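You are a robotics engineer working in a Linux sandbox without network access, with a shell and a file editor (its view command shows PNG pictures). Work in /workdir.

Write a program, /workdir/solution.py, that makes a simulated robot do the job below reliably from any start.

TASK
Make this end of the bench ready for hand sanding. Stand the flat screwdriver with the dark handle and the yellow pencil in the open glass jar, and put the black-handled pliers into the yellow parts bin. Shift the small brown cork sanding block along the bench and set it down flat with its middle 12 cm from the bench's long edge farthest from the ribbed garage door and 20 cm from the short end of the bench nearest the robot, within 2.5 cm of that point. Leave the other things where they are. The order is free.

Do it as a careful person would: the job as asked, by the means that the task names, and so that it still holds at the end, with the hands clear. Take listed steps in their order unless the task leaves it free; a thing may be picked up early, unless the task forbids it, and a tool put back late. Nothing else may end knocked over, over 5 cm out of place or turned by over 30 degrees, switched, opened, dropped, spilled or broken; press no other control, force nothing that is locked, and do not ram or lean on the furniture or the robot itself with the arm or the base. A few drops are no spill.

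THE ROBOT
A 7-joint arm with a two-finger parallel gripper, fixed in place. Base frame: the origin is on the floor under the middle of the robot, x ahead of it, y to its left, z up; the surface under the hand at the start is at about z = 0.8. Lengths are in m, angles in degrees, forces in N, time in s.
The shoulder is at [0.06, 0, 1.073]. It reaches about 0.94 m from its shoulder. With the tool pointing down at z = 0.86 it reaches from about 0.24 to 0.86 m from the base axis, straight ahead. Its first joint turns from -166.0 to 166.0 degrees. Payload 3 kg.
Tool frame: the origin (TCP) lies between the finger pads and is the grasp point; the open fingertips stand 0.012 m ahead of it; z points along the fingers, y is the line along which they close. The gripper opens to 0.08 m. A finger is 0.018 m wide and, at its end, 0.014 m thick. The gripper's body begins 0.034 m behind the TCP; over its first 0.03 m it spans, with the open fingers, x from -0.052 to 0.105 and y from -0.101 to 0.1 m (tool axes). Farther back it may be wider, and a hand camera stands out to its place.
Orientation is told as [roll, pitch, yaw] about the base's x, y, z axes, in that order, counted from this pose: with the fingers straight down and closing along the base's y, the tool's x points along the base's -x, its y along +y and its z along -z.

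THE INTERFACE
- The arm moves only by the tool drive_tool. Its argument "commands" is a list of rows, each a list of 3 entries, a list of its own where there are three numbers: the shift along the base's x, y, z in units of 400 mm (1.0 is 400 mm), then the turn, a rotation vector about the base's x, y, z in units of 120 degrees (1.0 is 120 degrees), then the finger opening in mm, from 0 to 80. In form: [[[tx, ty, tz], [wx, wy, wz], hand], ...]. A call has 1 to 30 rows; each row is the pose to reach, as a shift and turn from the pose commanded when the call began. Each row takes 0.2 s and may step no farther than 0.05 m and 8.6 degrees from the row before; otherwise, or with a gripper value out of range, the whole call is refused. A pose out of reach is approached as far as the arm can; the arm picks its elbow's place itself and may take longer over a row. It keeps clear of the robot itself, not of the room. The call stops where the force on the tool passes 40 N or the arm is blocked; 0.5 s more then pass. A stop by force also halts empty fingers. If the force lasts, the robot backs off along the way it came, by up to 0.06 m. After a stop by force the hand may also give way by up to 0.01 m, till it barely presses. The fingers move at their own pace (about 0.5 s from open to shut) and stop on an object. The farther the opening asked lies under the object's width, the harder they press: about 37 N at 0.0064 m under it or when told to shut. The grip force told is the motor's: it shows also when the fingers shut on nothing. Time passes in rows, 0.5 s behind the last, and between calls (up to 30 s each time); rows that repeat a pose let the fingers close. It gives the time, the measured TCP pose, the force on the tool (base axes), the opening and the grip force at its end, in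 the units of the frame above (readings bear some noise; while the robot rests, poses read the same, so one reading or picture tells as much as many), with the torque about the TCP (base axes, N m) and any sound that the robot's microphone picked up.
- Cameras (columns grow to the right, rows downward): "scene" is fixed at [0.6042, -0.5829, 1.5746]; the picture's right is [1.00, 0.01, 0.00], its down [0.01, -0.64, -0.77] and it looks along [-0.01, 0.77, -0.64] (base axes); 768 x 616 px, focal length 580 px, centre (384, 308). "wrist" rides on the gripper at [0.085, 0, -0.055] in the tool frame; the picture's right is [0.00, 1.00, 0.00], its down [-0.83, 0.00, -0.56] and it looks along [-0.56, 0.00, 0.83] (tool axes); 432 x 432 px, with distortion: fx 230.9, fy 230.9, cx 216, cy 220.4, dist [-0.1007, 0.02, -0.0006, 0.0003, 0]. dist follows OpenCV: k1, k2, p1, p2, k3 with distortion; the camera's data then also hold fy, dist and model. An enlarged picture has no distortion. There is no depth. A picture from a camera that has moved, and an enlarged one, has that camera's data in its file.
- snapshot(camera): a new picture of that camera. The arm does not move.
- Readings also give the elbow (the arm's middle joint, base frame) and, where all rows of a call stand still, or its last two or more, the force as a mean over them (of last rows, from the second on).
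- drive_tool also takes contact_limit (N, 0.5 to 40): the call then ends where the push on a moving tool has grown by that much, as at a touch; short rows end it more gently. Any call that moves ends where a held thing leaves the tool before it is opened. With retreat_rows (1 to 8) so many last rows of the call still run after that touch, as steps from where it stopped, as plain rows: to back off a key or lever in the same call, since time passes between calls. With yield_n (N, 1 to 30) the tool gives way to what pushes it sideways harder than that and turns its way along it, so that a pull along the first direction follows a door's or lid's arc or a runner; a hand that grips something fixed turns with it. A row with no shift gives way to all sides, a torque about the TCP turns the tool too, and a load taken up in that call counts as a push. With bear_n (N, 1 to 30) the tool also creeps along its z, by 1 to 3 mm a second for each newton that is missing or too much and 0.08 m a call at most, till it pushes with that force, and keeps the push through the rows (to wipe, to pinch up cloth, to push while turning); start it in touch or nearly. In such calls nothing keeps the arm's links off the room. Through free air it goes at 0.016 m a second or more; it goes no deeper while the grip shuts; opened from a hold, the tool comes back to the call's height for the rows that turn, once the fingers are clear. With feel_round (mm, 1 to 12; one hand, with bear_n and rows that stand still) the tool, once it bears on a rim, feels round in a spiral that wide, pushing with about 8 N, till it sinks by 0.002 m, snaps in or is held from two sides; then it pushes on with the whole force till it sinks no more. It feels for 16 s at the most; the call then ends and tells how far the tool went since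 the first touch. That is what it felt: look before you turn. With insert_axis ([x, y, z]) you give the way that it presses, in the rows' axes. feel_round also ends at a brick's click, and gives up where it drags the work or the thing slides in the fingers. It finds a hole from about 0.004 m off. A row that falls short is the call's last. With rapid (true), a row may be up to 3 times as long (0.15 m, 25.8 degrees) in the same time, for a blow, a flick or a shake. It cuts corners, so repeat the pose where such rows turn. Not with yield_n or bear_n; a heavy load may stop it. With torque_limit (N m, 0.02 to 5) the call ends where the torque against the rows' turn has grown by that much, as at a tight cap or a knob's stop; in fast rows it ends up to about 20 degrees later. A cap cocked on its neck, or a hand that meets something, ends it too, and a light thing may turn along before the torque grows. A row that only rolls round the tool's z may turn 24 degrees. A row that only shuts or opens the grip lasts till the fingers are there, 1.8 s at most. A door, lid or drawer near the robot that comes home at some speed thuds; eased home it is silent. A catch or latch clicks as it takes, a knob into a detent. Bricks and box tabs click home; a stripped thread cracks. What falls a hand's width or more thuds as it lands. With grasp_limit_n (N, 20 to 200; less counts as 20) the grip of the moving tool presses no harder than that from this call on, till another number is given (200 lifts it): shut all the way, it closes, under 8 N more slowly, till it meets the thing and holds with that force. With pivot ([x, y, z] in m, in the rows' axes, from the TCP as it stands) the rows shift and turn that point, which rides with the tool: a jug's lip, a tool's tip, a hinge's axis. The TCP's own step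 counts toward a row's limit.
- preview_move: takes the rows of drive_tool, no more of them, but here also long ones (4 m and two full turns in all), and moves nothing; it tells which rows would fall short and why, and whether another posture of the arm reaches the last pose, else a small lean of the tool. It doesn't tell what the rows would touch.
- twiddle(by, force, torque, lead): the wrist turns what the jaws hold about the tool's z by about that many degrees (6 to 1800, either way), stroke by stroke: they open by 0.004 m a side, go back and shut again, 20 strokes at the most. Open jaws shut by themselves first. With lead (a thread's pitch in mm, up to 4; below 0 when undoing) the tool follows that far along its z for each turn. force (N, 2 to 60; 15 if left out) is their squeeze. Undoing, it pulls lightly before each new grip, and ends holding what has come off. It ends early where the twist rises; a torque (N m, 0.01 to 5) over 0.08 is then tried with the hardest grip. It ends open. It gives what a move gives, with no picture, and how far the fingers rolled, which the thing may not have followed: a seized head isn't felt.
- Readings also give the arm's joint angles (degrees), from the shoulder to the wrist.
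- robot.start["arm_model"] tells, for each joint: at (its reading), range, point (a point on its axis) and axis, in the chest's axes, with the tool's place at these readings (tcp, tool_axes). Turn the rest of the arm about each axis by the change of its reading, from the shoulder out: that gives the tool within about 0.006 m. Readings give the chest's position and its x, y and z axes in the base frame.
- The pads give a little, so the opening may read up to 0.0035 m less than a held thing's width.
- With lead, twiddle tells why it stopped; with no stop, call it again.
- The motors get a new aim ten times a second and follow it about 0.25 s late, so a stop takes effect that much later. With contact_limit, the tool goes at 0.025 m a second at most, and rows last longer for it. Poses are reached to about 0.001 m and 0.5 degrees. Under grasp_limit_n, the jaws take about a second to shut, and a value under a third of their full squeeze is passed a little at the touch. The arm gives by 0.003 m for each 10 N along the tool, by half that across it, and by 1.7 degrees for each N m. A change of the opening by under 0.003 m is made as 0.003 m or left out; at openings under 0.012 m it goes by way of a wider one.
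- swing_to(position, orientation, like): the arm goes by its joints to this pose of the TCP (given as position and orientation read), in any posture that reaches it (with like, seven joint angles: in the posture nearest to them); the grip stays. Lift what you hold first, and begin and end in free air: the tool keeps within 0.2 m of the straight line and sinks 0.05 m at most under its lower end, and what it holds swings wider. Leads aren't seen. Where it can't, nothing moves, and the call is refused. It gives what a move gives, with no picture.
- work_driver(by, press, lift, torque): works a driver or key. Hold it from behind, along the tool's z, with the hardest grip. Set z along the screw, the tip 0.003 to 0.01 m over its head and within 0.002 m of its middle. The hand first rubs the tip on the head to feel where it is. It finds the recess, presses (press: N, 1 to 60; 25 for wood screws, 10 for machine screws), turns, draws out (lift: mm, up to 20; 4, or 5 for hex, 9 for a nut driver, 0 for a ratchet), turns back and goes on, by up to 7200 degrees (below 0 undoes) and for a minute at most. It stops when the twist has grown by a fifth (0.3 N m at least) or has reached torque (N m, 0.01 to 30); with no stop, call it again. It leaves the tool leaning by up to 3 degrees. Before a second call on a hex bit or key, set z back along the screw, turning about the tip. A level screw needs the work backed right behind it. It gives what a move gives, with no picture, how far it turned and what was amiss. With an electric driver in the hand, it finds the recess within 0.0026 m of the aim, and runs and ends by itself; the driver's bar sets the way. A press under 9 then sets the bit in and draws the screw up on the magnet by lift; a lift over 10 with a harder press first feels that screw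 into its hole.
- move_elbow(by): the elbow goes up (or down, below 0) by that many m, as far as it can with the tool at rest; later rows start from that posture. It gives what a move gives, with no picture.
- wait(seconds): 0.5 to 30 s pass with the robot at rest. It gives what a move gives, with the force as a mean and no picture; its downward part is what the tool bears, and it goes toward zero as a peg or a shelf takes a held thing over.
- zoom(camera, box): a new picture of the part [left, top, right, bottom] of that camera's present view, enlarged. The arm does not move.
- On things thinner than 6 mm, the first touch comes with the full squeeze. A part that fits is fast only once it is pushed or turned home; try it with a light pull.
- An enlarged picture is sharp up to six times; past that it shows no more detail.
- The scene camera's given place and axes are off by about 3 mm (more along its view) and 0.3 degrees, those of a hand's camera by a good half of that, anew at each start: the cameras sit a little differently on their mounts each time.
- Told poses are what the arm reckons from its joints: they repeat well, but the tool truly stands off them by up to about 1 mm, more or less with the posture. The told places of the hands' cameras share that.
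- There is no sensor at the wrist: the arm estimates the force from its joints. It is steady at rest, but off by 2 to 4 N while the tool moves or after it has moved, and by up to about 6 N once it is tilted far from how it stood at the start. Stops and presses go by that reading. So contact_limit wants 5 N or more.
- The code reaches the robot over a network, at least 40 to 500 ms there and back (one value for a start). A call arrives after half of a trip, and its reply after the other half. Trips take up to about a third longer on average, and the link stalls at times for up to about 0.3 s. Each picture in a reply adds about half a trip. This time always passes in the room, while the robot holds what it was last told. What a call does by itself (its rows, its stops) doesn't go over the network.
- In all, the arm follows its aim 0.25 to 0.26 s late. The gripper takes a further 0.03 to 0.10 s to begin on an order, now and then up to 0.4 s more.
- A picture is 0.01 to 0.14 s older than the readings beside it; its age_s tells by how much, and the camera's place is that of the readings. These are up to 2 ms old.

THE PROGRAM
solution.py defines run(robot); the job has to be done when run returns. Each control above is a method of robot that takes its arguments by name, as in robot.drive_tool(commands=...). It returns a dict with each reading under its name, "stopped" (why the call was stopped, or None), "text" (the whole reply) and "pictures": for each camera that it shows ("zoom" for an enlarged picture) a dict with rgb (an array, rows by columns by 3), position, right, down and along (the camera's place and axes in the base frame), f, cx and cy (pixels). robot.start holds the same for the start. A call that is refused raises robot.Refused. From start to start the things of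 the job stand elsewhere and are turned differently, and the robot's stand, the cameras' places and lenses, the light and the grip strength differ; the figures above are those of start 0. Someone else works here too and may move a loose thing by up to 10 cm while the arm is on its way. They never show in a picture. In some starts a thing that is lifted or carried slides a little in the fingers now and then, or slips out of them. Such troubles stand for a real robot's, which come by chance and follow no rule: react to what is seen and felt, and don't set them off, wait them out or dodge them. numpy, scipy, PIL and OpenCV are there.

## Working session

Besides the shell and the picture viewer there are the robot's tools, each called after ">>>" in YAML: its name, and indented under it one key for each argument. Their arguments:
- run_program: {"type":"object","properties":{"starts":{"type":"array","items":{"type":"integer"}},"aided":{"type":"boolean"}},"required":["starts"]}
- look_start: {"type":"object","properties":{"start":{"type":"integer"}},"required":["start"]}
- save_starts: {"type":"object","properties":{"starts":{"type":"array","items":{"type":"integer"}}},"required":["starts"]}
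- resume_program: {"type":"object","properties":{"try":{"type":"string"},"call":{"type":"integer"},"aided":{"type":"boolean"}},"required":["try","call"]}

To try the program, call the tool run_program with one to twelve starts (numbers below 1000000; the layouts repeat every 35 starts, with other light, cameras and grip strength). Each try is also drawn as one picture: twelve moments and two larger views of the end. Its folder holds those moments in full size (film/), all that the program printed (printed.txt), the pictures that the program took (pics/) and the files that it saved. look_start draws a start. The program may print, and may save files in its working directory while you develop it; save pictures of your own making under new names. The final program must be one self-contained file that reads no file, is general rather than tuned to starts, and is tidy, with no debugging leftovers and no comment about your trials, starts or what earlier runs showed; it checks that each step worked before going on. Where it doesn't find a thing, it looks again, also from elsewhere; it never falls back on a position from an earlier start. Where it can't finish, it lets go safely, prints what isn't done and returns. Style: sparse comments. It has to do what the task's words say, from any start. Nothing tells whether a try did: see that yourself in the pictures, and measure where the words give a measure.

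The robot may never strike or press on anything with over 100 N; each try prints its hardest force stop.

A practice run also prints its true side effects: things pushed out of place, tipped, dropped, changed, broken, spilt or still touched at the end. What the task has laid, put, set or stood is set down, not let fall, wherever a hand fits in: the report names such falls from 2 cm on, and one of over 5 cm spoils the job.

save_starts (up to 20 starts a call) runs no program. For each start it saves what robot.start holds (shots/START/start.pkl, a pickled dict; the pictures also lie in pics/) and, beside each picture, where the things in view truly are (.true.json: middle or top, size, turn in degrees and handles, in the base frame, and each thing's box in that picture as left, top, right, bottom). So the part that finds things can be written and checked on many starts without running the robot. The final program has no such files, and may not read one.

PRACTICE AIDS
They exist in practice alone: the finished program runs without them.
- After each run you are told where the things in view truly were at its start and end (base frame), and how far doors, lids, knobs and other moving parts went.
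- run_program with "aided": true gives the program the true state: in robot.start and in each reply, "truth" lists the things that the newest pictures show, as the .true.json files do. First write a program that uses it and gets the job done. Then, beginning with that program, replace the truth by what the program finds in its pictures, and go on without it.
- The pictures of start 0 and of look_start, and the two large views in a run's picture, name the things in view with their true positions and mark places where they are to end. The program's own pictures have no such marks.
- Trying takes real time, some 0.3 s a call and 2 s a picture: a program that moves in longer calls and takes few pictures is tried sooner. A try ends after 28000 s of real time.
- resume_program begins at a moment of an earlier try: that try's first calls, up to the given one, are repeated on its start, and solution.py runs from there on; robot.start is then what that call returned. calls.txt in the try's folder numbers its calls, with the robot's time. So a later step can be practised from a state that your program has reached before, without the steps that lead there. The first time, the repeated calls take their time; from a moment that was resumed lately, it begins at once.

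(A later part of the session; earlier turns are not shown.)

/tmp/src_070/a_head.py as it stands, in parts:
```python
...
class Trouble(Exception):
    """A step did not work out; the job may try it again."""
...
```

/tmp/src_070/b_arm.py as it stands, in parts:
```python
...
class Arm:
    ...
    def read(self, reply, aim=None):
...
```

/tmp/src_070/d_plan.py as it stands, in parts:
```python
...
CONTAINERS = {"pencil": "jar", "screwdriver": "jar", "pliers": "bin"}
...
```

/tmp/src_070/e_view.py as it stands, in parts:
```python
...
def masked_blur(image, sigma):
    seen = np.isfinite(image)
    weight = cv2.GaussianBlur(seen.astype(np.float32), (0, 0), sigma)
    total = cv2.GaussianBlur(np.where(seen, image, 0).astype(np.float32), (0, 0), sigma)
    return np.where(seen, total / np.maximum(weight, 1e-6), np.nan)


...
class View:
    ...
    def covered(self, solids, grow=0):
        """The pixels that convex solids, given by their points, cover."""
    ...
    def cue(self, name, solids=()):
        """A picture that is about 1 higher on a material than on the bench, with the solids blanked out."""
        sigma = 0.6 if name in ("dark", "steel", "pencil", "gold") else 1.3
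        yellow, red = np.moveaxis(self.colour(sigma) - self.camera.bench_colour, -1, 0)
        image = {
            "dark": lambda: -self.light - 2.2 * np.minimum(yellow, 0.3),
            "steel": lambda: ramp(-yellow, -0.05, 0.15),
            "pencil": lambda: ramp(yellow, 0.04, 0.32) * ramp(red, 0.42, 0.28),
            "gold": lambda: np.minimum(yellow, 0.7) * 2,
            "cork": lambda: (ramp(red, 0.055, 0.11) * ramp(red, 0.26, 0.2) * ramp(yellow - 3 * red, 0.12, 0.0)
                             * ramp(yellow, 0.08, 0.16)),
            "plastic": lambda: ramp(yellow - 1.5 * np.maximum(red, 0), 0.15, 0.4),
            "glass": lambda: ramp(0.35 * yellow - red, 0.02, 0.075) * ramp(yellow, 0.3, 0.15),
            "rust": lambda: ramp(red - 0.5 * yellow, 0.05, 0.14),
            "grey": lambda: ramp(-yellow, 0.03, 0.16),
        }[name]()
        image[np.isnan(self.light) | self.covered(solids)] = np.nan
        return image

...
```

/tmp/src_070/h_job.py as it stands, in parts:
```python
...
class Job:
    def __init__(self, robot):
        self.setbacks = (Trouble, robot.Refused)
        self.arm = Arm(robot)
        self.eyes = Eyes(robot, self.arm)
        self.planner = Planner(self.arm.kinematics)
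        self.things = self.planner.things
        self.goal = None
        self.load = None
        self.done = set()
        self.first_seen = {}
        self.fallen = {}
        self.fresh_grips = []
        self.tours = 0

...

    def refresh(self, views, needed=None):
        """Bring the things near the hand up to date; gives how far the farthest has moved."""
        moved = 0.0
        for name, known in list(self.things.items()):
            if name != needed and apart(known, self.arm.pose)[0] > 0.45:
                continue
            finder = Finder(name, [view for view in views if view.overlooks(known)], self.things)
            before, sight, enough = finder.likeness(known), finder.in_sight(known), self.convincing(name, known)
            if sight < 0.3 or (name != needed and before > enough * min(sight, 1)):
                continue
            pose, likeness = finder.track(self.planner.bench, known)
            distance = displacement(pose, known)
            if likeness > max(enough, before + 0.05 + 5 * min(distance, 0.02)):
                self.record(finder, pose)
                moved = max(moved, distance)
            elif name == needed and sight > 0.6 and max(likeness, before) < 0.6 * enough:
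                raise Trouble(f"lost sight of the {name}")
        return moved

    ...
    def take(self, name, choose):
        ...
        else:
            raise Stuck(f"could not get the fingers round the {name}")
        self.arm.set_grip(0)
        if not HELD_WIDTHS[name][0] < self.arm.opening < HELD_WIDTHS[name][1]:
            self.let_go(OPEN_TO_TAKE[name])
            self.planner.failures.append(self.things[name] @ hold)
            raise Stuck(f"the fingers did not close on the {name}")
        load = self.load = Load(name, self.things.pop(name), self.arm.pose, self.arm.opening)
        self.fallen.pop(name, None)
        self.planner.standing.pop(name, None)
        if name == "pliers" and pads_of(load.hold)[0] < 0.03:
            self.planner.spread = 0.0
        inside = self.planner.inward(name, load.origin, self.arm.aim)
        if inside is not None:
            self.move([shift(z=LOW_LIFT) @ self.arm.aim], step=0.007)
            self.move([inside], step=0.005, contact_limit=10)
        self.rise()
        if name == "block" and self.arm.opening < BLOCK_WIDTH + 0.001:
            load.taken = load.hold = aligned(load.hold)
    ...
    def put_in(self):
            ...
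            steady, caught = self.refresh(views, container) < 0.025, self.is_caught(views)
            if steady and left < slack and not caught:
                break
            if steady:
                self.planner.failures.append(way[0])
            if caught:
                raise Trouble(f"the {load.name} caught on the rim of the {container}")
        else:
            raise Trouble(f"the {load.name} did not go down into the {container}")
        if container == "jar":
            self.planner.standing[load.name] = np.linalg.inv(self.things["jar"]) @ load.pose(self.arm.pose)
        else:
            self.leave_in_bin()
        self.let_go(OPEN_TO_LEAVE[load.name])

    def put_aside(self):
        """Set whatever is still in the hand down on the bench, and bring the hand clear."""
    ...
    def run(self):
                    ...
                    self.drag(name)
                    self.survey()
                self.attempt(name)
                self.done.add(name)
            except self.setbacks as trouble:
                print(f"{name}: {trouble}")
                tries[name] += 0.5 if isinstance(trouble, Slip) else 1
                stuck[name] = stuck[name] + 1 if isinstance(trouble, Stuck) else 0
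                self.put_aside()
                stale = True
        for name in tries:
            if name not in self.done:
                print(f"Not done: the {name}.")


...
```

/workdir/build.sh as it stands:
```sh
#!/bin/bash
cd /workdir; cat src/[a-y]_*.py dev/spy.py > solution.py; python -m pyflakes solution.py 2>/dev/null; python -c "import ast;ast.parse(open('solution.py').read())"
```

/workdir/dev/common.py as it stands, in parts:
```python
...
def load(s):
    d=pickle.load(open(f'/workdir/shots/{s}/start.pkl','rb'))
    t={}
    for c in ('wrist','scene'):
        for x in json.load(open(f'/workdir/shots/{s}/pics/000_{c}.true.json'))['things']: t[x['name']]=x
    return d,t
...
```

View /workdir/v.png

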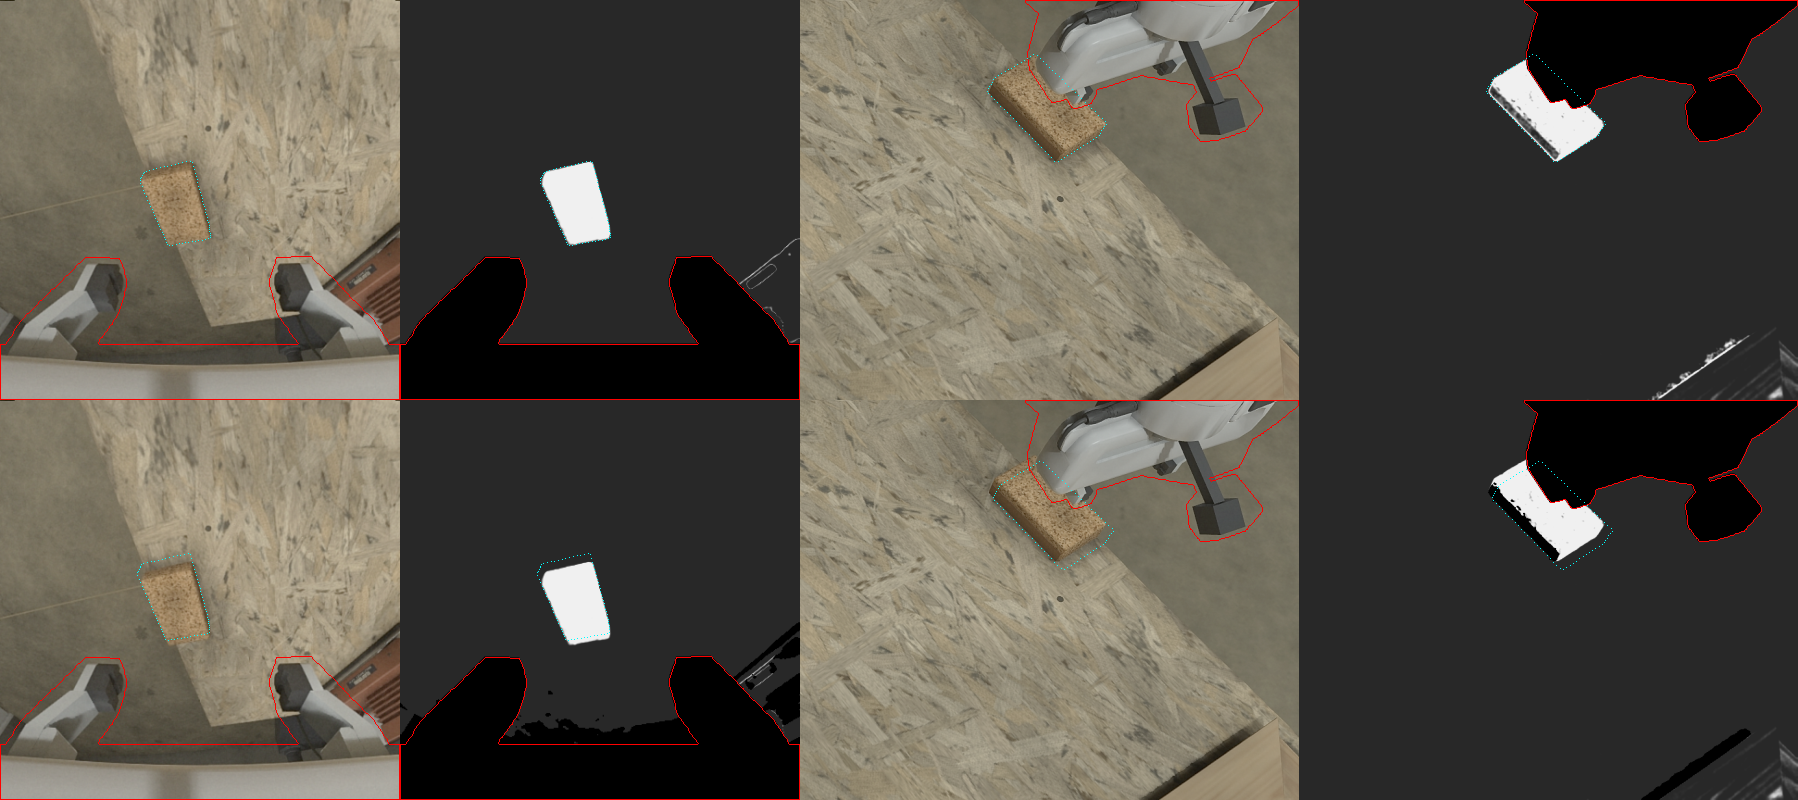

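```bash
cd /workdir; grep -c FAKE runs/017_start100/log.txt; python - <<'E'
import re
p='src/h_job.py'; s=open(p).read()
s=s.replace("""        self.first_seen = {}
        self.fallen = {}
""","""        self.first_seen = {}
        self.proven = set()
        self.fallen = {}
""")
s=s.replace("""    def refresh(self, views, needed=None):
""","""    def doubt(self, name):
        \"\"\"Let a thing and its container be found anywhere again, unless handling has borne out the first find.\"\"\"
        for thing in {name, CONTAINERS.get(name, name)} - self.proven:
            self.first_seen.pop(thing, None)

    def refresh(self, views, needed=None):
""")
s=s.replace("""        self.fallen.pop(name, None)
        self.planner.standing.pop(name, None)
""","""        self.proven.add(name)
        self.fallen.pop(name, None)
        self.planner.standing.pop(name, None)
""")
s=s.replace("""            raise Trouble(f"the {load.name} did not go down into the {container}")
""","""            raise Trouble(f"the {load.name} did not go down into the {container}")
        self.proven.add(container)
""")
s=s.replace("""                self.put_aside()
                stale = True
""","""                self.put_aside()
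                self.doubt(name)
                stale = True
""")
open(p,'w').write(s)
E
diff /tmp/src_070/h_job.py src/h_job.py; ./build.sh
```

```text
5
90a91
>         self.proven = set()
248a250,254
>     def doubt(self, name):
>         """Let a thing and its container be found anywhere again, unless handling has borne out the first find."""
>         for thing in {name, CONTAINERS.get(name, name)} - self.proven:
>             self.first_seen.pop(thing, None)
> 
331a338
>         self.proven.add(name)
453a461
>         self.proven.add(container)
528a537
>                 self.doubt(name)
```

>>> run_program:
  starts: [219]
  aided: true

```text
start 219: the program ran to its end; ended at 652 s after 337 calls; force stops 0; side effects: none; picture: runs/073_start219/film.png
truly, at the start (base frame, m): flat screwdriver middle [0.331, 0.464, 0.813], turned -33.0 degrees; brush jar middle [0.124, 0.753, 0.879], turned 84.0 degrees; pencil middle [0.291, 0.589, 0.804], turned 13.0 degrees; pliers middle [0.478, 0.332, 0.808], turned -2.0 degrees; parts bin middle [0.359, 0.871, 0.862], turned 78.0 degrees; sanding block middle [0.101, 0.385, 0.815], turned 0.0 degrees; bench top top [-0.54, 0.72, 0.8], turned 0.0 degrees
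truly, at the end (base frame, m): flat screwdriver middle [0.125, 0.752, 0.904], turned -13.0 degrees; brush jar middle [0.124, 0.753, 0.879], turned 84.0 degrees; pencil middle [0.122, 0.761, 0.872], turned -1.0 degrees; pliers middle [0.382, 0.889, 0.812], turned 179.0 degrees; parts bin middle [0.359, 0.873, 0.862], turned 78.0 degrees; sanding block middle [0.48, 0.422, 0.815], turned -180.0 degrees; bench top top [-0.54, 0.72, 0.8], turned 0.0 degrees; sheet sander switch middle [0.563, 0.631, 0.969], slid to 0.0 (shut 0.0, open 0.01); rear paper clamp middle [0.603, 0.57, 0.819], turned to -0.0 degrees (shut 0.0, open 70.0); sheet sander middle [0.57, 0.625, 0.883], turned 142.0 degrees; front paper clamp middle [0.46, 0.681, 0.819], turned to -0.0 degrees (shut 0.0, open 70.0)
truly, parts that move: sheet sander switch slides from 0 (shut) to 10 (open) mm: 0 at the start, 0 to 0 on the way, 0 at the end; front paper clamp turns from 0 (shut) to 70 (open) degrees: -0 at the start, -0 to -0 on the way, -0 at the end; rear paper clamp turns from 0 (shut) to 70 (open) degrees: -0 at the start, -0 to -0 on the way, -0 at the end
pencil: the pencil slipped out of the fingers
pliers: the pliers slipped out of the fingers
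pliers: the pliers slipped out of the fingers
block: found no way to bring the block to its place
```

```bash
cd /workdir; python - <<'E'
p='src/e_view.py'; s=open(p).read()
s=s.replace("""        image[np.isnan(self.light) | self.covered(solids)] = np.nan
""","""        if name == "cork":  # in deep shadow the bench is as brown as cork
            image[masked_blur(self.light, sigma) < np.nanmedian(self.light) - 0.7] = np.nan
        image[np.isnan(self.light) | self.covered(solids)] = np.nan
""")
open(p,'w').write(s)
E
./final.sh; python -m pyflakes solution.py; diff /tmp/solution_070.py solution.py; grep -n '"cork"' solution.py; awk 'length>120' solution.py | wc -l
```

```text
953a954,955
>         if name == "cork":  # in deep shadow the bench is as brown as cork
>             image[masked_blur(self.light, sigma) < np.nanmedian(self.light) - 0.7] = np.nan
1540a1543
>         self.proven = set()
1698a1702,1706
>     def doubt(self, name):
>         """Let a thing and its container be found anywhere again, unless handling has borne out the first find."""
>         for thing in {name, CONTAINERS.get(name, name)} - self.proven:
>             self.first_seen.pop(thing, None)
> 
1781a1790
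>         self.proven.add(name)
1903a1913
>         self.proven.add(container)
1978a1989
>                 self.doubt(name)
947:            "cork": lambda: (ramp(red, 0.055, 0.11) * ramp(red, 0.26, 0.2) * ramp(yellow - 3 * red, 0.12, 0.0)
954:        if name == "cork":  # in deep shadow the bench is as brown as cork
1248:    "block": [Hull("cork", corners(*[(z, -0.0545, 0.0545, -0.0315, 0.0315) for z in (0, 0.027)]))],
0
python3.13: No module named pyflakes
```

>>> run_program:
  starts: [223,224,225,226,227,228,229,230,231,232,233,234]

```text
start 223: the program ran to its end; ended at 327 s after 166 calls; force stops 0; side effects: none; picture: runs/074_start223/film.png
truly, at the start (base frame, m): flat screwdriver middle [0.597, -0.012, 0.813], turned -78.0 degrees; brush jar middle [0.643, 0.33, 0.879], turned -158.0 degrees; pencil middle [0.658, 0.105, 0.804], turned -32.0 degrees; pliers middle [0.695, -0.287, 0.808], turned -32.0 degrees; parts bin middle [0.878, 0.272, 0.862], turned -44.0 degrees; sanding block middle [0.502, 0.202, 0.815], turned -45.0 degrees; bench top top [0.163, 0.785, 0.8], turned -45.0 degrees
truly, at the end (base frame, m): flat screwdriver middle [0.645, 0.331, 0.903], turned -43.0 degrees; brush jar middle [0.643, 0.33, 0.879], turned -158.0 degrees; pencil middle [0.64, 0.335, 0.865], turned 115.0 degrees; pliers middle [0.892, 0.288, 0.812], turned -162.0 degrees; parts bin middle [0.878, 0.272, 0.863], turned -44.0 degrees; sanding block middle [0.672, -0.148, 0.815], turned -45.0 degrees; bench top top [0.163, 0.785, 0.8], turned -45.0 degrees; sheet sander switch middle [0.879, -0.058, 0.969], slid to 0.0 (shut 0.0, open 0.01); rear paper clamp middle [0.864, -0.129, 0.819], turned to -0.0 degrees (shut 0.0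, open 70.0); sheet sander middle [0.88, -0.067, 0.883], turned 97.0 degrees; front paper clamp middle [0.842, 0.05, 0.819], turned to -0.0 degrees (shut 0.0, open 70.0)
truly, parts that move: sheet sander switch slides from 0 (shut) to 10 (open) mm: 0 at the start, 0 to 0 on the way, 0 at the end; front paper clamp turns from 0 (shut) to 70 (open) degrees: -0 at the start, -0 to -0 on the way, -0 at the end; rear paper clamp turns from 0 (shut) to 70 (open) degrees: -0 at the start, -0 to -0 on the way, -0 at the end

start 224: the program ran to its end; ended at 681 s after 310 calls; force stops 0; side effects: none; picture: runs/074_start224/film.png
truly, at the start (base frame, m): flat screwdriver middle [0.42, 0.235, 0.813], turned -78.0 degrees; brush jar middle [0.434, 0.482, 0.879], turned -134.0 degrees; pencil middle [0.481, 0.352, 0.804], turned -32.0 degrees; pliers middle [0.544, -0.008, 0.808], turned 175.0 degrees; parts bin middle [0.605, 0.559, 0.862], turned -145.0 degrees; sanding block middle [0.273, 0.412, 0.815], turned -45.0 degrees; bench top top [-0.015, 1.032, 0.8], turned -45.0 degrees; long mitred rail middle [0.281, 0.586, 0.819], turned 43.0 degrees
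truly, at the end (base frame, m): flat screwdriver middle [0.424, 0.49, 0.909], turned -27.0 degrees; brush jar middle [0.434, 0.482, 0.879], turned -134.0 degrees; parts bin middle [0.606, 0.556, 0.862], turned -145.0 degrees; sanding block middle [0.493, 0.1, 0.815], turned 135.0 degrees; sheet sander switch middle [0.703, 0.19, 0.969], slid to 0.0 (shut 0.0, open 0.01); rear paper clamp middle [0.687, 0.118, 0.819], turned to -0.0 degrees (shut 0.0, open 70.0); sheet sander middle [0.704, 0.181, 0.883], turned 97.0 degrees; front paper clamp middle [0.665, 0.298, 0.819], turned to -0.0 degrees (shut 0.0, open 70.0)
truly, parts that move: sheet sander switch slides from 0 (shut) to 10 (open) mm: 0 at the start, 0 to 0 on the way, 0 at the end; front paper clamp turns from 0 (shut) to 70 (open) degrees: -0 at the start, -0 to -0 on the way, -0 at the end; rear paper clamp turns from 0 (shut) to 70 (open) degrees: -0 at the start, -0 to -0 on the way, -0 at the end
pliers: the pliers slipped out of the fingers
pliers: the pliers slipped out of the fingers
pliers: the pliers slipped out of the fingers
screwdriver: the screwdriver slid in the fingers, which calls for a fresh grip

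start 225: the program ran to its end; ended at 344 s after 166 calls; force stops 0; side effects: none; picture: runs/074_start225/film.png
truly, at the start (base frame, m): flat screwdriver middle [0.414, 0.319, 0.813], turned -123.0 degrees; brush jar middle [0.755, 0.48, 0.879], turned -118.0 degrees; pencil middle [0.539, 0.359, 0.804], turned -77.0 degrees; pliers middle [0.373, 0.038, 0.808], turned 120.0 degrees; parts bin middle [0.872, 0.199, 0.862], turned -29.0 degrees; sanding block middle [0.327, 0.518, 0.815], turned -90.0 degrees; bench top top [0.67, 1.19, 0.8], turned -90.0 degrees; sheet sander switch middle [0.581, 0.087, 0.969], slid to 0.0 (shut 0.0, open 0.01); sheet sander middle [0.575, 0.08, 0.883], turned 52.0 degrees; rear paper clamp middle [0.52, 0.047, 0.819], turned to -0.0 degrees (shut 0.0, open 70.0)
truly, at the end (base frame, m): flat screwdriver middle [0.754, 0.478, 0.904], turned -160.0 degrees; brush jar middle [0.755, 0.48, 0.879], turned -118.0 degrees; pencil middle [0.763, 0.487, 0.872], turned -16.0 degrees; pliers middle [0.879, 0.223, 0.812], turned -132.0 degrees; parts bin middle [0.872, 0.2, 0.862], turned -29.0 degrees; sanding block middle [0.37, 0.171, 0.815], turned -90.0 degrees; bench top top [0.67, 1.19, 0.8], turned -90.0 degrees; sheet sander switch middle [0.581, 0.087, 0.969], slid to 0.0 (shut 0.0, open 0.01); rear paper clamp middle [0.52, 0.047, 0.819], turned to -0.0 degrees (shut 0.0, open 70.0); sheet sander middle [0.575, 0.08, 0.883], turned 52.0 degrees; front paper clamp middle [0.631, 0.19, 0.819], turned to -0.0 degrees (shut 0.0, open 70.0)
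truly, parts that move: sheet sander switch slides from 0 (shut) to 10 (open) mm: 0 at the start, 0 to 0 on the way, 0 at the end; rear paper clamp turns from 0 (shut) to 70 (open) degrees: -0 at the start, -0 to -0 on the way, -0 at the end; front paper clamp turns from 0 (shut) to 70 (open) degrees: -0 at the start, -0 to -0 on the way, -0 at the end

start 226: the program ran to its end; ended at 422 s after 202 calls; force stops 0; side effects: none; picture: runs/074_start226/film.png
truly, at the start (base frame, m): flat screwdriver middle [0.376, -0.208, 0.813], turned -168.0 degrees; brush jar middle [0.718, -0.3, 0.879], turned -115.0 degrees; pencil middle [0.494, -0.269, 0.804], turned -122.0 degrees; pliers middle [0.157, -0.394, 0.808], turned 29.0 degrees; parts bin middle [0.723, -0.597, 0.862], turned 34.0 degrees; sanding block middle [0.488, -0.085, 0.815], turned -135.0 degrees; bench top top [1.174, 0.226, 0.8], turned -135.0 degrees; sheet sander switch middle [0.331, -0.49, 0.969], slid to 0.0 (shut 0.0, open 0.01); sheet sander middle [0.322, -0.492, 0.883], turned 7.0 degrees; front paper clamp middle [0.439, -0.453, 0.819], turned to -0.0 degrees (shut 0.0, open 70.0); rear paper clamp middle [0.259, -0.475, 0.819], turned to -0.0 degrees (shut 0.0, open 70.0)
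truly, at the end (base frame, m): flat screwdriver middle [0.721, -0.301, 0.904], turned -107.0 degrees; brush jar middle [0.718, -0.3, 0.879], turned -115.0 degrees; pencil middle [0.71, -0.318, 0.869], turned 144.0 degrees; parts bin middle [0.723, -0.597, 0.862], turned 34.0 degrees; sanding block middle [0.24, -0.283, 0.815], turned 45.0 degrees; bench top top [1.174, 0.226, 0.8], turned -135.0 degrees; sheet sander switch middle [0.331, -0.49, 0.969], slid to 0.0 (shut 0.0, open 0.01); rear paper clamp middle [0.259, -0.475, 0.819], turned to -0.0 degrees (shut 0.0, open 70.0); sheet sander middle [0.322, -0.492, 0.883], turned 7.0 degrees; front paper clamp middle [0.439, -0.453, 0.819], turned to -0.0 degrees (shut 0.0, open 70.0)
truly, parts that move: sheet sander switch slides from 0 (shut) to 10 (open) mm: 0 at the start, 0 to 0 on the way, 0 at the end; front paper clamp turns from 0 (shut) to 70 (open) degrees: -0 at the start, -0 to -0 on the way, -0 at the end; rear paper clamp turns from 0 (shut) to 70 (open) degrees: -0 at the start, -0 to -0 on the way, -0 at the end

start 227: the program ran to its end; ended at 368 s after 196 calls; force stops 0; side effects: none; picture: runs/074_start227/film.png
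truly, at the start (base frame, m): flat screwdriver middle [0.214, 0.519, 0.813], turned -123.0 degrees; brush jar middle [0.489, 0.666, 0.879], turned -100.0 degrees; pencil middle [0.339, 0.559, 0.804], turned -77.0 degrees; pliers middle [0.139, 0.315, 0.808], turned 42.0 degrees; parts bin middle [0.738, 0.434, 0.862], turned -45.0 degrees; sanding block middle [0.275, 0.739, 0.815], turned -90.0 degrees; sheet sander switch middle [0.381, 0.287, 0.969], slid to 0.0 (shut 0.0, open 0.01); sheet sander middle [0.375, 0.28, 0.883], turned 52.0 degrees; front paper clamp middle [0.431, 0.39, 0.819], turned to -0.0 degrees (shut 0.0, open 70.0); rear paper clamp middle [0.32, 0.247, 0.819], turned to -0.0 degrees (shut 0.0, open 70.0)
truly, at the end (base frame, m): flat screwdriver middle [0.489, 0.664, 0.903], turned -69.0 degrees; brush jar middle [0.489, 0.666, 0.879], turned -100.0 degrees; pencil middle [0.496, 0.67, 0.871], turned 37.0 degrees; parts bin middle [0.738, 0.434, 0.862], turned -45.0 degrees; sanding block middle [0.17, 0.371, 0.815], turned -90.0 degrees; sheet sander switch middle [0.381, 0.287, 0.969], slid to 0.0 (shut 0.0, open 0.01); rear paper clamp middle [0.32, 0.247, 0.819], turned to -0.0 degrees (shut 0.0, open 70.0); sheet sander middle [0.375, 0.28, 0.883], turned 52.0 degrees; front paper clamp middle [0.431, 0.39, 0.819], turned to -0.0 degrees (shut 0.0, open 70.0)
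truly, parts that move: sheet sander switch slides from 0 (shut) to 10 (open) mm: 0 at the start, 0 to 0 on the way, 0 at the end; front paper clamp turns from 0 (shut) to 70 (open) degrees: -0 at the start, -0 to -0 on the way, -0 at the end; rear paper clamp turns from 0 (shut) to 70 (open) degrees: -0 at the start, -0 to -0 on the way, -0 at the end

start 228: the program ran to its end; ended at 398 s after 198 calls; force stops 0; side effects: none; picture: runs/074_start228/film.png
truly, at the start (base frame, m): flat screwdriver middle [0.42, 0.094, 0.813], turned -78.0 degrees; brush jar middle [0.534, 0.412, 0.879], turned -153.0 degrees; pencil middle [0.481, 0.211, 0.804], turned -32.0 degrees; pliers middle [0.506, -0.119, 0.808], turned -166.0 degrees; parts bin middle [0.833, 0.382, 0.862], turned -74.0 degrees; sanding block middle [0.303, 0.252, 0.815], turned -45.0 degrees; bench top top [-0.014, 0.891, 0.8], turned -45.0 degrees
truly, at the end (base frame, m): flat screwdriver middle [0.533, 0.413, 0.903], turned 146.0 degrees; brush jar middle [0.534, 0.412, 0.879], turned -153.0 degrees; pencil middle [0.526, 0.407, 0.872], turned 119.0 degrees; pliers middle [0.834, 0.387, 0.812], turned -166.0 degrees; parts bin middle [0.832, 0.382, 0.862], turned -74.0 degrees; sanding block middle [0.496, -0.043, 0.815], turned 135.0 degrees; bench top top [-0.014, 0.891, 0.8], turned -45.0 degrees; sheet sander switch middle [0.703, 0.048, 0.969], slid to 0.0 (shut 0.0, open 0.01); rear paper clamp middle [0.687, -0.023, 0.819], turned to -0.0 degrees (shut 0.0, open 70.0); sheet sander middle [0.704, 0.039, 0.883], turned 97.0 degrees; front paper clamp middle [0.665, 0.156, 0.819], turned to -0.0 degrees (shut 0.0, open 70.0)
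truly, parts that move: sheet sander switch slides from 0 (shut) to 10 (open) mm: 0 at the start, 0 to 0 on the way, 0 at the end; front paper clamp turns from 0 (shut) to 70 (open) degrees: -0 at the start, -0 to -0 on the way, -0 at the end; rear paper clamp turns from 0 (shut) to 70 (open) degrees: -0 at the start, -0 to -0 on the way, -0 at the end

start 229: the program ran to its end; ended at 270 s after 144 calls; force stops 0; side effects: pliers was let fall 4 cm into its place; picture: runs/074_start229/film.png
truly, at the start (base frame, m): flat screwdriver middle [0.589, 0.216, 0.813], turned -168.0 degrees; brush jar middle [0.904, 0.033, 0.879], turned 123.0 degrees; pencil middle [0.706, 0.156, 0.804], turned -122.0 degrees; pliers middle [0.385, 0.126, 0.808], turned -132.0 degrees; parts bin middle [0.805, -0.228, 0.862], turned 132.0 degrees; sanding block middle [0.771, 0.322, 0.815], turned -135.0 degrees; bench top top [1.386, 0.651, 0.8], turned -135.0 degrees; sheet sander switch middle [0.543, -0.066, 0.969], slid to 0.0 (shut 0.0, open 0.01); sheet sander middle [0.534, -0.067, 0.883], turned 7.0 degrees; rear paper clamp middle [0.472, -0.051, 0.819], turned to -0.0 degrees (shut 0.0, open 70.0); front paper clamp middle [0.651, -0.029, 0.819], turned to -0.0 degrees (shut 0.0, open 70.0)
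truly, at the end (base frame, m): flat screwdriver middle [0.902, 0.032, 0.903], turned 149.0 degrees; brush jar middle [0.904, 0.033, 0.879], turned 123.0 degrees; pencil middle [0.916, 0.027, 0.874], turned -106.0 degrees; pliers middle [0.8, -0.224, 0.812], turned -138.0 degrees; parts bin middle [0.802, -0.23, 0.862], turned 132.0 degrees; sanding block middle [0.455, 0.141, 0.815], turned -135.0 degrees; bench top top [1.386, 0.651, 0.8], turned -135.0 degrees; sheet sander switch middle [0.543, -0.066, 0.969], slid to 0.0 (shut 0.0, open 0.01); rear paper clamp middle [0.472, -0.051, 0.819], turned to -0.0 degrees (shut 0.0, open 70.0); sheet sander middle [0.534, -0.067, 0.883], turned 7.0 degrees; front paper clamp middle [0.651, -0.029, 0.819], turned to -0.0 degrees (shut 0.0, open 70.0)
truly, parts that move: sheet sander switch slides from 0 (shut) to 10 (open) mm: 0 at the start, 0 to 0 on the way, 0 at the end; rear paper clamp turns from 0 (shut) to 70 (open) degrees: -0 at the start, -0 to -0 on the way, -0 at the end; front paper clamp turns from 0 (shut) to 70 (open) degrees: -0 at the start, -0 to -0 on the way, -0 at the end

start 230: the program ran to its end; ended at 400 s after 167 calls; force stops 0; side effects: none; picture: runs/074_start230/film.png
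truly, at the start (base frame, m): flat screwdriver middle [0.381, 0.414, 0.813], turned -33.0 degrees; brush jar middle [0.163, 0.586, 0.879], turned 98.0 degrees; pencil middle [0.341, 0.539, 0.804], turned 13.0 degrees; pliers middle [0.653, 0.29, 0.808], turned 171.0 degrees; parts bin middle [0.37, 0.78, 0.862], turned 0.0 degrees; sanding block middle [0.182, 0.403, 0.815], turned 0.0 degrees; bench top top [-0.49, 0.67, 0.8], turned 0.0 degrees; long mitred rail middle [0.035, 0.563, 0.819], turned 88.0 degrees; picture frame middle [-0.155, 0.576, 0.806], turned 0.0 degrees
truly, at the end (base frame, m): flat screwdriver middle [0.164, 0.585, 0.904], turned -15.0 degrees; brush jar middle [0.163, 0.586, 0.879], turned 98.0 degrees; pencil middle [0.158, 0.581, 0.87], turned 172.0 degrees; pliers middle [0.363, 0.784, 0.812], turned -119.0 degrees; parts bin middle [0.365, 0.774, 0.862], turned 0.0 degrees; sanding block middle [0.535, 0.368, 0.815], turned 0.0 degrees; bench top top [-0.49, 0.67, 0.8], turned 0.0 degrees; sheet sander switch middle [0.613, 0.581, 0.969], slid to 0.0 (shut 0.0, open 0.01); rear paper clamp middle [0.653, 0.52, 0.819], turned to -0.0 degrees (shut 0.0, open 70.0); sheet sander middle [0.62, 0.575, 0.883], turned 142.0 degrees; front paper clamp middle [0.51, 0.631, 0.819], turned to -0.0 degrees (shut 0.0, open 70.0)
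truly, parts that move: sheet sander switch slides from 0 (shut) to 10 (open) mm: 0 at the start, 0 to 0 on the way, 0 at the end; front paper clamp turns from 0 (shut) to 70 (open) degrees: -0 at the start, -0 to -0 on the way, -0 at the end; rear paper clamp turns from 0 (shut) to 70 (open) degrees: -0 at the start, -0 to -0 on the way, -0 at the end

start 231: the program ran to its end; ended at 1050 s after 515 calls; force stops 0; side effects: none; picture: runs/074_start231/film.png
truly, at the start (base frame, m): flat screwdriver middle [0.414, 0.019, 0.813], turned -123.0 degrees; brush jar middle [0.8, 0.182, 0.879], turned 149.0 degrees; pencil middle [0.539, 0.059, 0.804], turned -77.0 degrees; pliers middle [0.303, -0.247, 0.808], turned -116.0 degrees; parts bin middle [0.908, -0.076, 0.862], turned -16.0 degrees; sanding block middle [0.395, 0.193, 0.815], turned -90.0 degrees; sheet sander switch middle [0.581, -0.213, 0.969], slid to 0.0 (shut 0.0, open 0.01); sheet sander middle [0.575, -0.22, 0.883], turned 52.0 degrees
truly, at the end (base frame, m): flat screwdriver middle [0.801, 0.181, 0.903], turned -94.0 degrees; brush jar middle [0.8, 0.182, 0.879], turned 149.0 degrees; pliers middle [0.933, -0.074, 0.812], turned -104.0 degrees; parts bin middle [0.9, -0.084, 0.862], turned -18.0 degrees; sanding block middle [0.368, -0.129, 0.815], turned 105.0 degrees; bench top top [0.67, 0.89, 0.8], turned -90.0 degrees; claw hammer middle [1.004, 0.287, 0.813], turned -90.0 degrees; long mitred rail middle [0.563, 0.365, 0.819], turned -2.0 degrees; front paper clamp middle [0.631, -0.11, 0.819], turned to -0.0 degrees (shut 0.0, open 70.0)
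truly, parts that move: sheet sander switch slides from 0 (shut) to 10 (open) mm: 0 at the start, 0 to 0 on the way, 0 at the end; rear paper clamp turns from 0 (shut) to 70 (open) degrees: -0 at the start, -0 to -0 on the way, -0 at the end; front paper clamp turns from 0 (shut) to 70 (open) degrees: -0 at the start, -0 to -0 on the way, -0 at the end
pencil: lost sight of the jar
pencil: lost sight of the jar
pencil: lost sight of the jar
pencil: lost sight of the jar
pencil: lost sight of the jar
pencil: lost sight of the jar
pencil: lost sight of the jar
pencil: lost sight of the jar
Not done: the pencil.

start 232: the program ran to its end; ended at 376 s after 166 calls; force stops 0; side effects: none; picture: runs/074_start232/film.png
truly, at the start (base frame, m): flat screwdriver middle [0.518, 0.357, 0.813], turned -168.0 degrees; brush jar middle [0.796, 0.161, 0.879], turned 154.0 degrees; pencil middle [0.635, 0.297, 0.804], turned -122.0 degrees; pliers middle [0.305, 0.307, 0.808], turned -134.0 degrees; parts bin middle [0.733, -0.105, 0.862], turned -38.0 degrees; sanding block middle [0.635, 0.477, 0.815], turned -135.0 degrees; sheet sander switch middle [0.473, 0.075, 0.969], slid to 0.0 (shut 0.0, open 0.01); sheet sander middle [0.464, 0.074, 0.883], turned 7.0 degrees; rear paper clamp middle [0.401, 0.09, 0.819], turned to -0.0 degrees (shut 0.0, open 70.0); front paper clamp middle [0.58, 0.112, 0.819], turned to -0.0 degrees (shut 0.0, open 70.0)
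truly, at the end (base frame, m): flat screwdriver middle [0.794, 0.145, 0.911], turned 82.0 degrees; brush jar middle [0.796, 0.161, 0.879], turned 155.0 degrees; pencil middle [0.808, 0.17, 0.875], turned -57.0 degrees; pliers middle [0.73, -0.103, 0.812], turned -127.0 degrees; parts bin middle [0.732, -0.107, 0.862], turned -38.0 degrees; sanding block middle [0.384, 0.281, 0.815], turned -135.0 degrees; sheet sander switch middle [0.473, 0.075, 0.969], slid to 0.0 (shut 0.0, open 0.01); rear paper clamp middle [0.401, 0.09, 0.819], turned to -0.0 degrees (shut 0.0, open 70.0); sheet sander middle [0.464, 0.074, 0.883], turned 7.0 degrees; front paper clamp middle [0.58, 0.112, 0.819], turned to -0.0 degrees (shut 0.0, open 70.0)
truly, parts that move: sheet sander switch slides from 0 (shut) to 10 (open) mm: 0 at the start, 0 to 0 on the way, 0 at the end; rear paper clamp turns from 0 (shut) to 70 (open) degrees: -0 at the start, -0 to -0 on the way, -0 at the end; front paper clamp turns from 0 (shut) to 70 (open) degrees: -0 at the start, -0 to -0 on the way, -0 at the end

start 233: the program ran to its end; ended at 367 s after 167 calls; force stops 0; side effects: none; picture: runs/074_start233/film.png
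truly, at the start (base frame, m): flat screwdriver middle [0.381, 0.414, 0.813], turned -33.0 degrees; brush jar middle [0.16, 0.569, 0.879], turned 7.0 degrees; pencil middle [0.341, 0.539, 0.804], turned 13.0 degrees; pliers middle [0.641, 0.322, 0.808], turned 147.0 degrees; parts bin middle [0.281, 0.758, 0.862], turned -68.0 degrees; sanding block middle [0.352, 0.296, 0.815], turned 0.0 degrees; long mitred rail middle [0.035, 0.563, 0.819], turned 88.0 degrees; picture frame middle [-0.155, 0.576, 0.806], turned 0.0 degrees
truly, at the end (base frame, m): flat screwdriver middle [0.159, 0.568, 0.904], turned -169.0 degrees; brush jar middle [0.16, 0.569, 0.879], turned 7.0 degrees; pencil middle [0.157, 0.56, 0.872], turned 133.0 degrees; pliers middle [0.266, 0.747, 0.812], turned 23.0 degrees; parts bin middle [0.281, 0.758, 0.863], turned -68.0 degrees; sanding block middle [0.528, 0.372, 0.815], turned -180.0 degrees; sheet sander switch middle [0.613, 0.581, 0.969], slid to 0.0 (shut 0.0, open 0.01); rear paper clamp middle [0.653, 0.52, 0.819], turned to -0.0 degrees (shut 0.0, open 70.0); sheet sander middle [0.62, 0.575, 0.883], turned 142.0 degrees; front paper clamp middle [0.51, 0.631, 0.819], turned to -0.0 degrees (shut 0.0, open 70.0)
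truly, parts that move: sheet sander switch slides from 0 (shut) to 10 (open) mm: 0 at the start, 0 to 0 on the way, 0 at the end; front paper clamp turns from 0 (shut) to 70 (open) degrees: -0 at the start, -0 to -0 on the way, -0 at the end; rear paper clamp turns from 0 (shut) to 70 (open) degrees: -0 at the start, -0 to -0 on the way, -0 at the end

start 234: the program ran to its end; ended at 274 s after 145 calls; force stops 0; side effects: none; picture: runs/074_start234/film.png
truly, at the start (base frame, m): flat screwdriver middle [0.491, 0.094, 0.813], turned -78.0 degrees; brush jar middle [0.585, 0.444, 0.879], turned -124.0 degrees; pencil middle [0.551, 0.211, 0.804], turned -32.0 degrees; pliers middle [0.576, -0.107, 0.808], turned -64.0 degrees; parts bin middle [0.831, 0.39, 0.862], turned 143.0 degrees; sanding block middle [0.359, 0.241, 0.815], turned -45.0 degrees; bench top top [0.057, 0.891, 0.8], turned -45.0 degrees
truly, at the end (base frame, m): flat screwdriver middle [0.586, 0.442, 0.904], turned -29.0 degrees; brush jar middle [0.585, 0.444, 0.879], turned -124.0 degrees; pencil middle [0.579, 0.447, 0.871], turned 61.0 degrees; parts bin middle [0.831, 0.39, 0.862], turned 143.0 degrees; sanding block middle [0.565, -0.045, 0.815], turned 135.0 degrees; bench top top [0.057, 0.891, 0.8], turned -45.0 degrees; sheet sander switch middle [0.773, 0.048, 0.969], slid to 0.0 (shut 0.0, open 0.01); rear paper clamp middle [0.758, -0.023, 0.819], turned to -0.0 degrees (shut 0.0, open 70.0); sheet sander middle [0.774, 0.039, 0.883], turned 97.0 degrees; front paper clamp middle [0.736, 0.156, 0.819], turned to -0.0 degrees (shut 0.0, open 70.0)
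truly, parts that move: sheet sander switch slides from 0 (shut) to 10 (open) mm: 0 at the start, 0 to 0 on the way, 0 at the end; rear paper clamp turns from 0 (shut) to 70 (open) degrees: -0 at the start, -0 to -0 on the way, -0 at the end; front paper clamp turns from 0 (shut) to 70 (open) degrees: -0 at the start, -0 to -0 on the way, -0 at the end
```

```bash
cd /workdir; cp solution.py /tmp/solution_074.py; rm -rf /tmp/src_074; cp -r src /tmp/src_074; head -70 runs/074_start231/calls.txt | cut -c1-150; ./build.sh
```

```text
1 0.1 s snapshot
2 0.3 s snapshot
3 4.1 s drive_tool
4 4.2 s snapshot
5 4.4 s zoom
6 7.8 s drive_tool
7 7.8 s snapshot
8 8.0 s zoom
9 12.2 s drive_tool
10 12.3 s snapshot
11 12.4 s zoom
12 16.6 s drive_tool
13 16.7 s snapshot
14 16.9 s zoom
15 45.1 s drive_tool
16 48.0 s drive_tool
17 48.1 s snapshot
18 48.2 s zoom
19 55.4 s drive_tool
20 55.5 s snapshot
21 55.6 s zoom
22 58.6 s drive_tool
23 63.0 s drive_tool
24 63.8 s drive_tool
25 63.9 s snapshot
26 64.1 s zoom
27 66.2 s drive_tool
28 67.4 s drive_tool
29 69.9 s drive_tool
30 70.0 s snapshot
31 70.2 s zoom
32 74.6 s drive_tool
33 74.7 s snapshot
34 74.9 s zoom
35 77.2 s drive_tool
36 83.8 s drive_tool
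37 90.5 s drive_tool
38 92.9 s drive_tool
39 93.0 s snapshot
40 93.2 s zoom
41 95.0 s drive_tool
42 97.3 s drive_tool
43 100.9 s drive_tool
44 101.0 s snapshot
45 101.2 s zoom
46 108.6 s drive_tool
47 111.9 s drive_tool
48 113.4 s drive_tool
49 115.0 s drive_tool
50 116.3 s drive_tool
51 118.5 s drive_tool
52 118.6 s snapshot
53 118.8 s zoom
54 123.7 s drive_tool
55 123.8 s snapshot
56 124.0 s zoom
57 128.5 s drive_tool
58 128.6 s snapshot
59 128.8 s zoom
60 134.5 s drive_tool
61 134.6 s snapshot
62 134.8 s zoom
63 138.0 s drive_tool
64 138.1 s snapshot
65 138.3 s zoom
66 162.8 s drive_tool
67 163.6 s drive_tool
68 163.7 s snapshot
69 163.9 s zoom
70 169.8 s drive_tool
```

View /workdir/runs/074_start231/film.png

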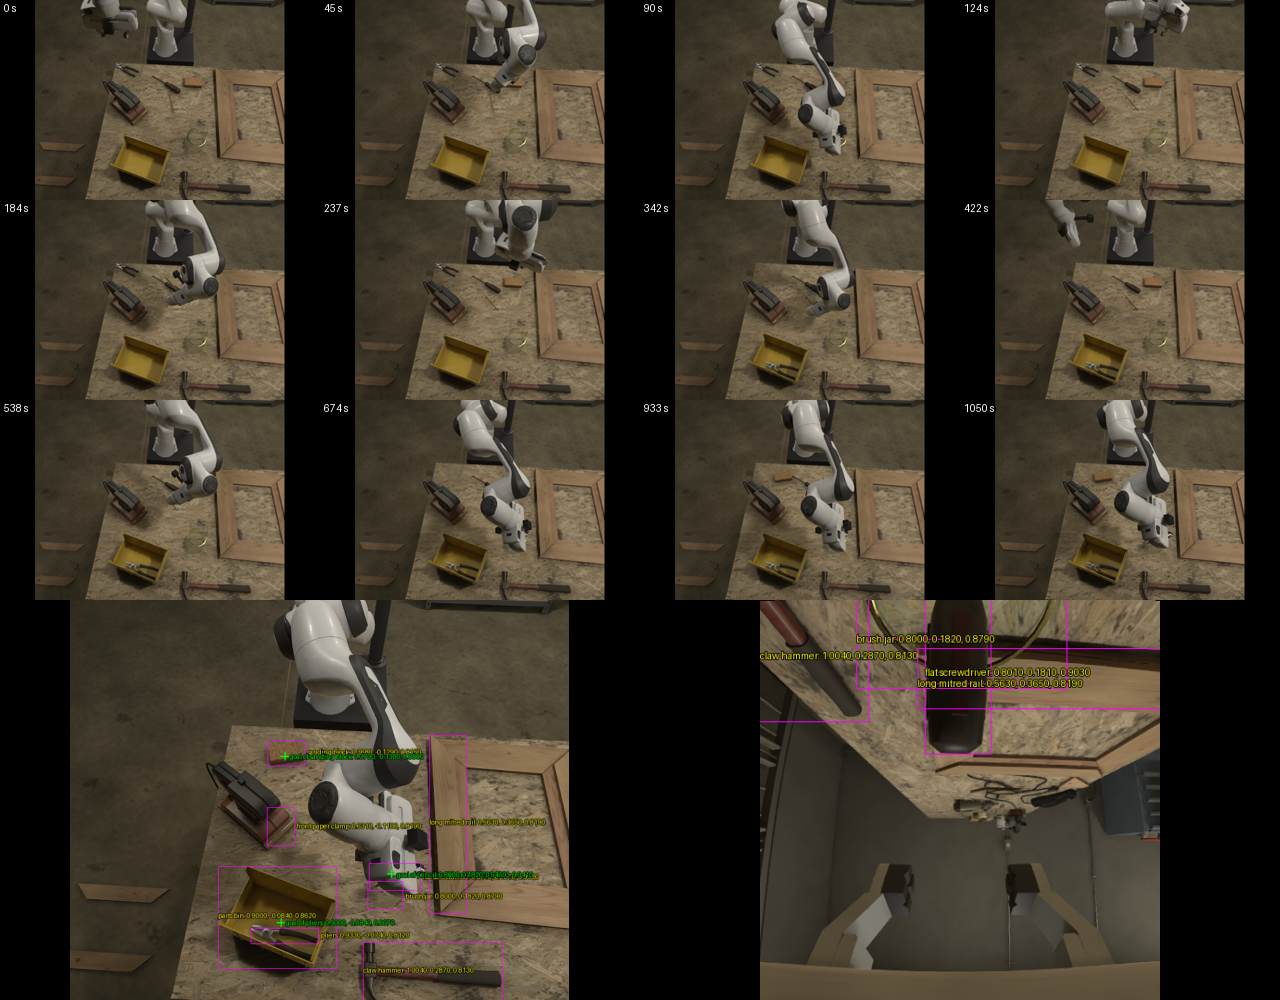

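>>> run_program:
  starts: [231,229]
  aided: true

```text
start 231: the program ran to its end; ended at 266 s after 140 calls; force stops 0; side effects: none; picture: runs/075_start231/film.png
truly, at the start (base frame, m): flat screwdriver middle [0.414, 0.019, 0.813], turned -123.0 degrees; brush jar middle [0.8, 0.182, 0.879], turned 149.0 degrees; pencil middle [0.539, 0.059, 0.804], turned -77.0 degrees; pliers middle [0.303, -0.247, 0.808], turned -116.0 degrees; parts bin middle [0.908, -0.076, 0.862], turned -16.0 degrees; sanding block middle [0.395, 0.193, 0.815], turned -90.0 degrees; sheet sander switch middle [0.581, -0.213, 0.969], slid to 0.0 (shut 0.0, open 0.01); sheet sander middle [0.575, -0.22, 0.883], turned 52.0 degrees
truly, at the end (base frame, m): flat screwdriver middle [0.799, 0.181, 0.903], turned -92.0 degrees; brush jar middle [0.8, 0.182, 0.879], turned 149.0 degrees; pencil middle [0.799, 0.183, 0.866], turned -7.0 degrees; pliers middle [0.924, -0.055, 0.812], turned -110.0 degrees; parts bin middle [0.909, -0.073, 0.862], turned -16.0 degrees; sanding block middle [0.371, -0.131, 0.815], turned 90.0 degrees; sheet sander switch middle [0.581, -0.213, 0.969], slid to 0.0 (shut 0.0, open 0.01); rear paper clamp middle [0.52, -0.253, 0.819], turned to -0.0 degrees (shut 0.0, open 70.0); sheet sander middle [0.575, -0.22, 0.883], turned 52.0 degrees; front paper clamp middle [0.631, -0.11, 0.819], turned to -0.0 degrees (shut 0.0, open 70.0)
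truly, parts that move: sheet sander switch slides from 0 (shut) to 10 (open) mm: 0 at the start, 0 to 0 on the way, 0 at the end; rear paper clamp turns from 0 (shut) to 70 (open) degrees: -0 at the start, -0 to -0 on the way, -0 at the end; front paper clamp turns from 0 (shut) to 70 (open) degrees: -0 at the start, -0 to -0 on the way, -0 at the end

start 229: the program ran to its end; ended at 261 s after 141 calls; force stops 0; side effects: none; picture: runs/075_start229/film.png
truly, at the start (base frame, m): flat screwdriver middle [0.589, 0.216, 0.813], turned -168.0 degrees; brush jar middle [0.904, 0.033, 0.879], turned 123.0 degrees; pencil middle [0.706, 0.156, 0.804], turned -122.0 degrees; pliers middle [0.385, 0.126, 0.808], turned -132.0 degrees; parts bin middle [0.805, -0.228, 0.862], turned 132.0 degrees; sanding block middle [0.771, 0.322, 0.815], turned -135.0 degrees; bench top top [1.386, 0.651, 0.8], turned -135.0 degrees; sheet sander switch middle [0.543, -0.066, 0.969], slid to 0.0 (shut 0.0, open 0.01); sheet sander middle [0.534, -0.067, 0.883], turned 7.0 degrees; rear paper clamp middle [0.472, -0.051, 0.819], turned to -0.0 degrees (shut 0.0, open 70.0); front paper clamp middle [0.651, -0.029, 0.819], turned to -0.0 degrees (shut 0.0, open 70.0)
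truly, at the end (base frame, m): flat screwdriver middle [0.905, 0.029, 0.904], turned -156.0 degrees; brush jar middle [0.904, 0.033, 0.879], turned 123.0 degrees; pencil middle [0.911, 0.028, 0.872], turned -118.0 degrees; pliers middle [0.801, -0.228, 0.812], turned -135.0 degrees; parts bin middle [0.804, -0.228, 0.862], turned 132.0 degrees; sanding block middle [0.454, 0.14, 0.815], turned -135.0 degrees; bench top top [1.386, 0.651, 0.8], turned -135.0 degrees; sheet sander switch middle [0.543, -0.066, 0.969], slid to 0.0 (shut 0.0, open 0.01); rear paper clamp middle [0.472, -0.051, 0.819], turned to -0.0 degrees (shut 0.0, open 70.0); sheet sander middle [0.534, -0.067, 0.883], turned 7.0 degrees; front paper clamp middle [0.651, -0.029, 0.819], turned to -0.0 degrees (shut 0.0, open 70.0)
truly, parts that move: sheet sander switch slides from 0 (shut) to 10 (open) mm: 0 at the start, 0 to 0 on the way, 0 at the end; rear paper clamp turns from 0 (shut) to 70 (open) degrees: -0 at the start, -0 to -0 on the way, -0 at the end; front paper clamp turns from 0 (shut) to 70 (open) degrees: -0 at the start, -0 to -0 on the way, -0 at the end
```

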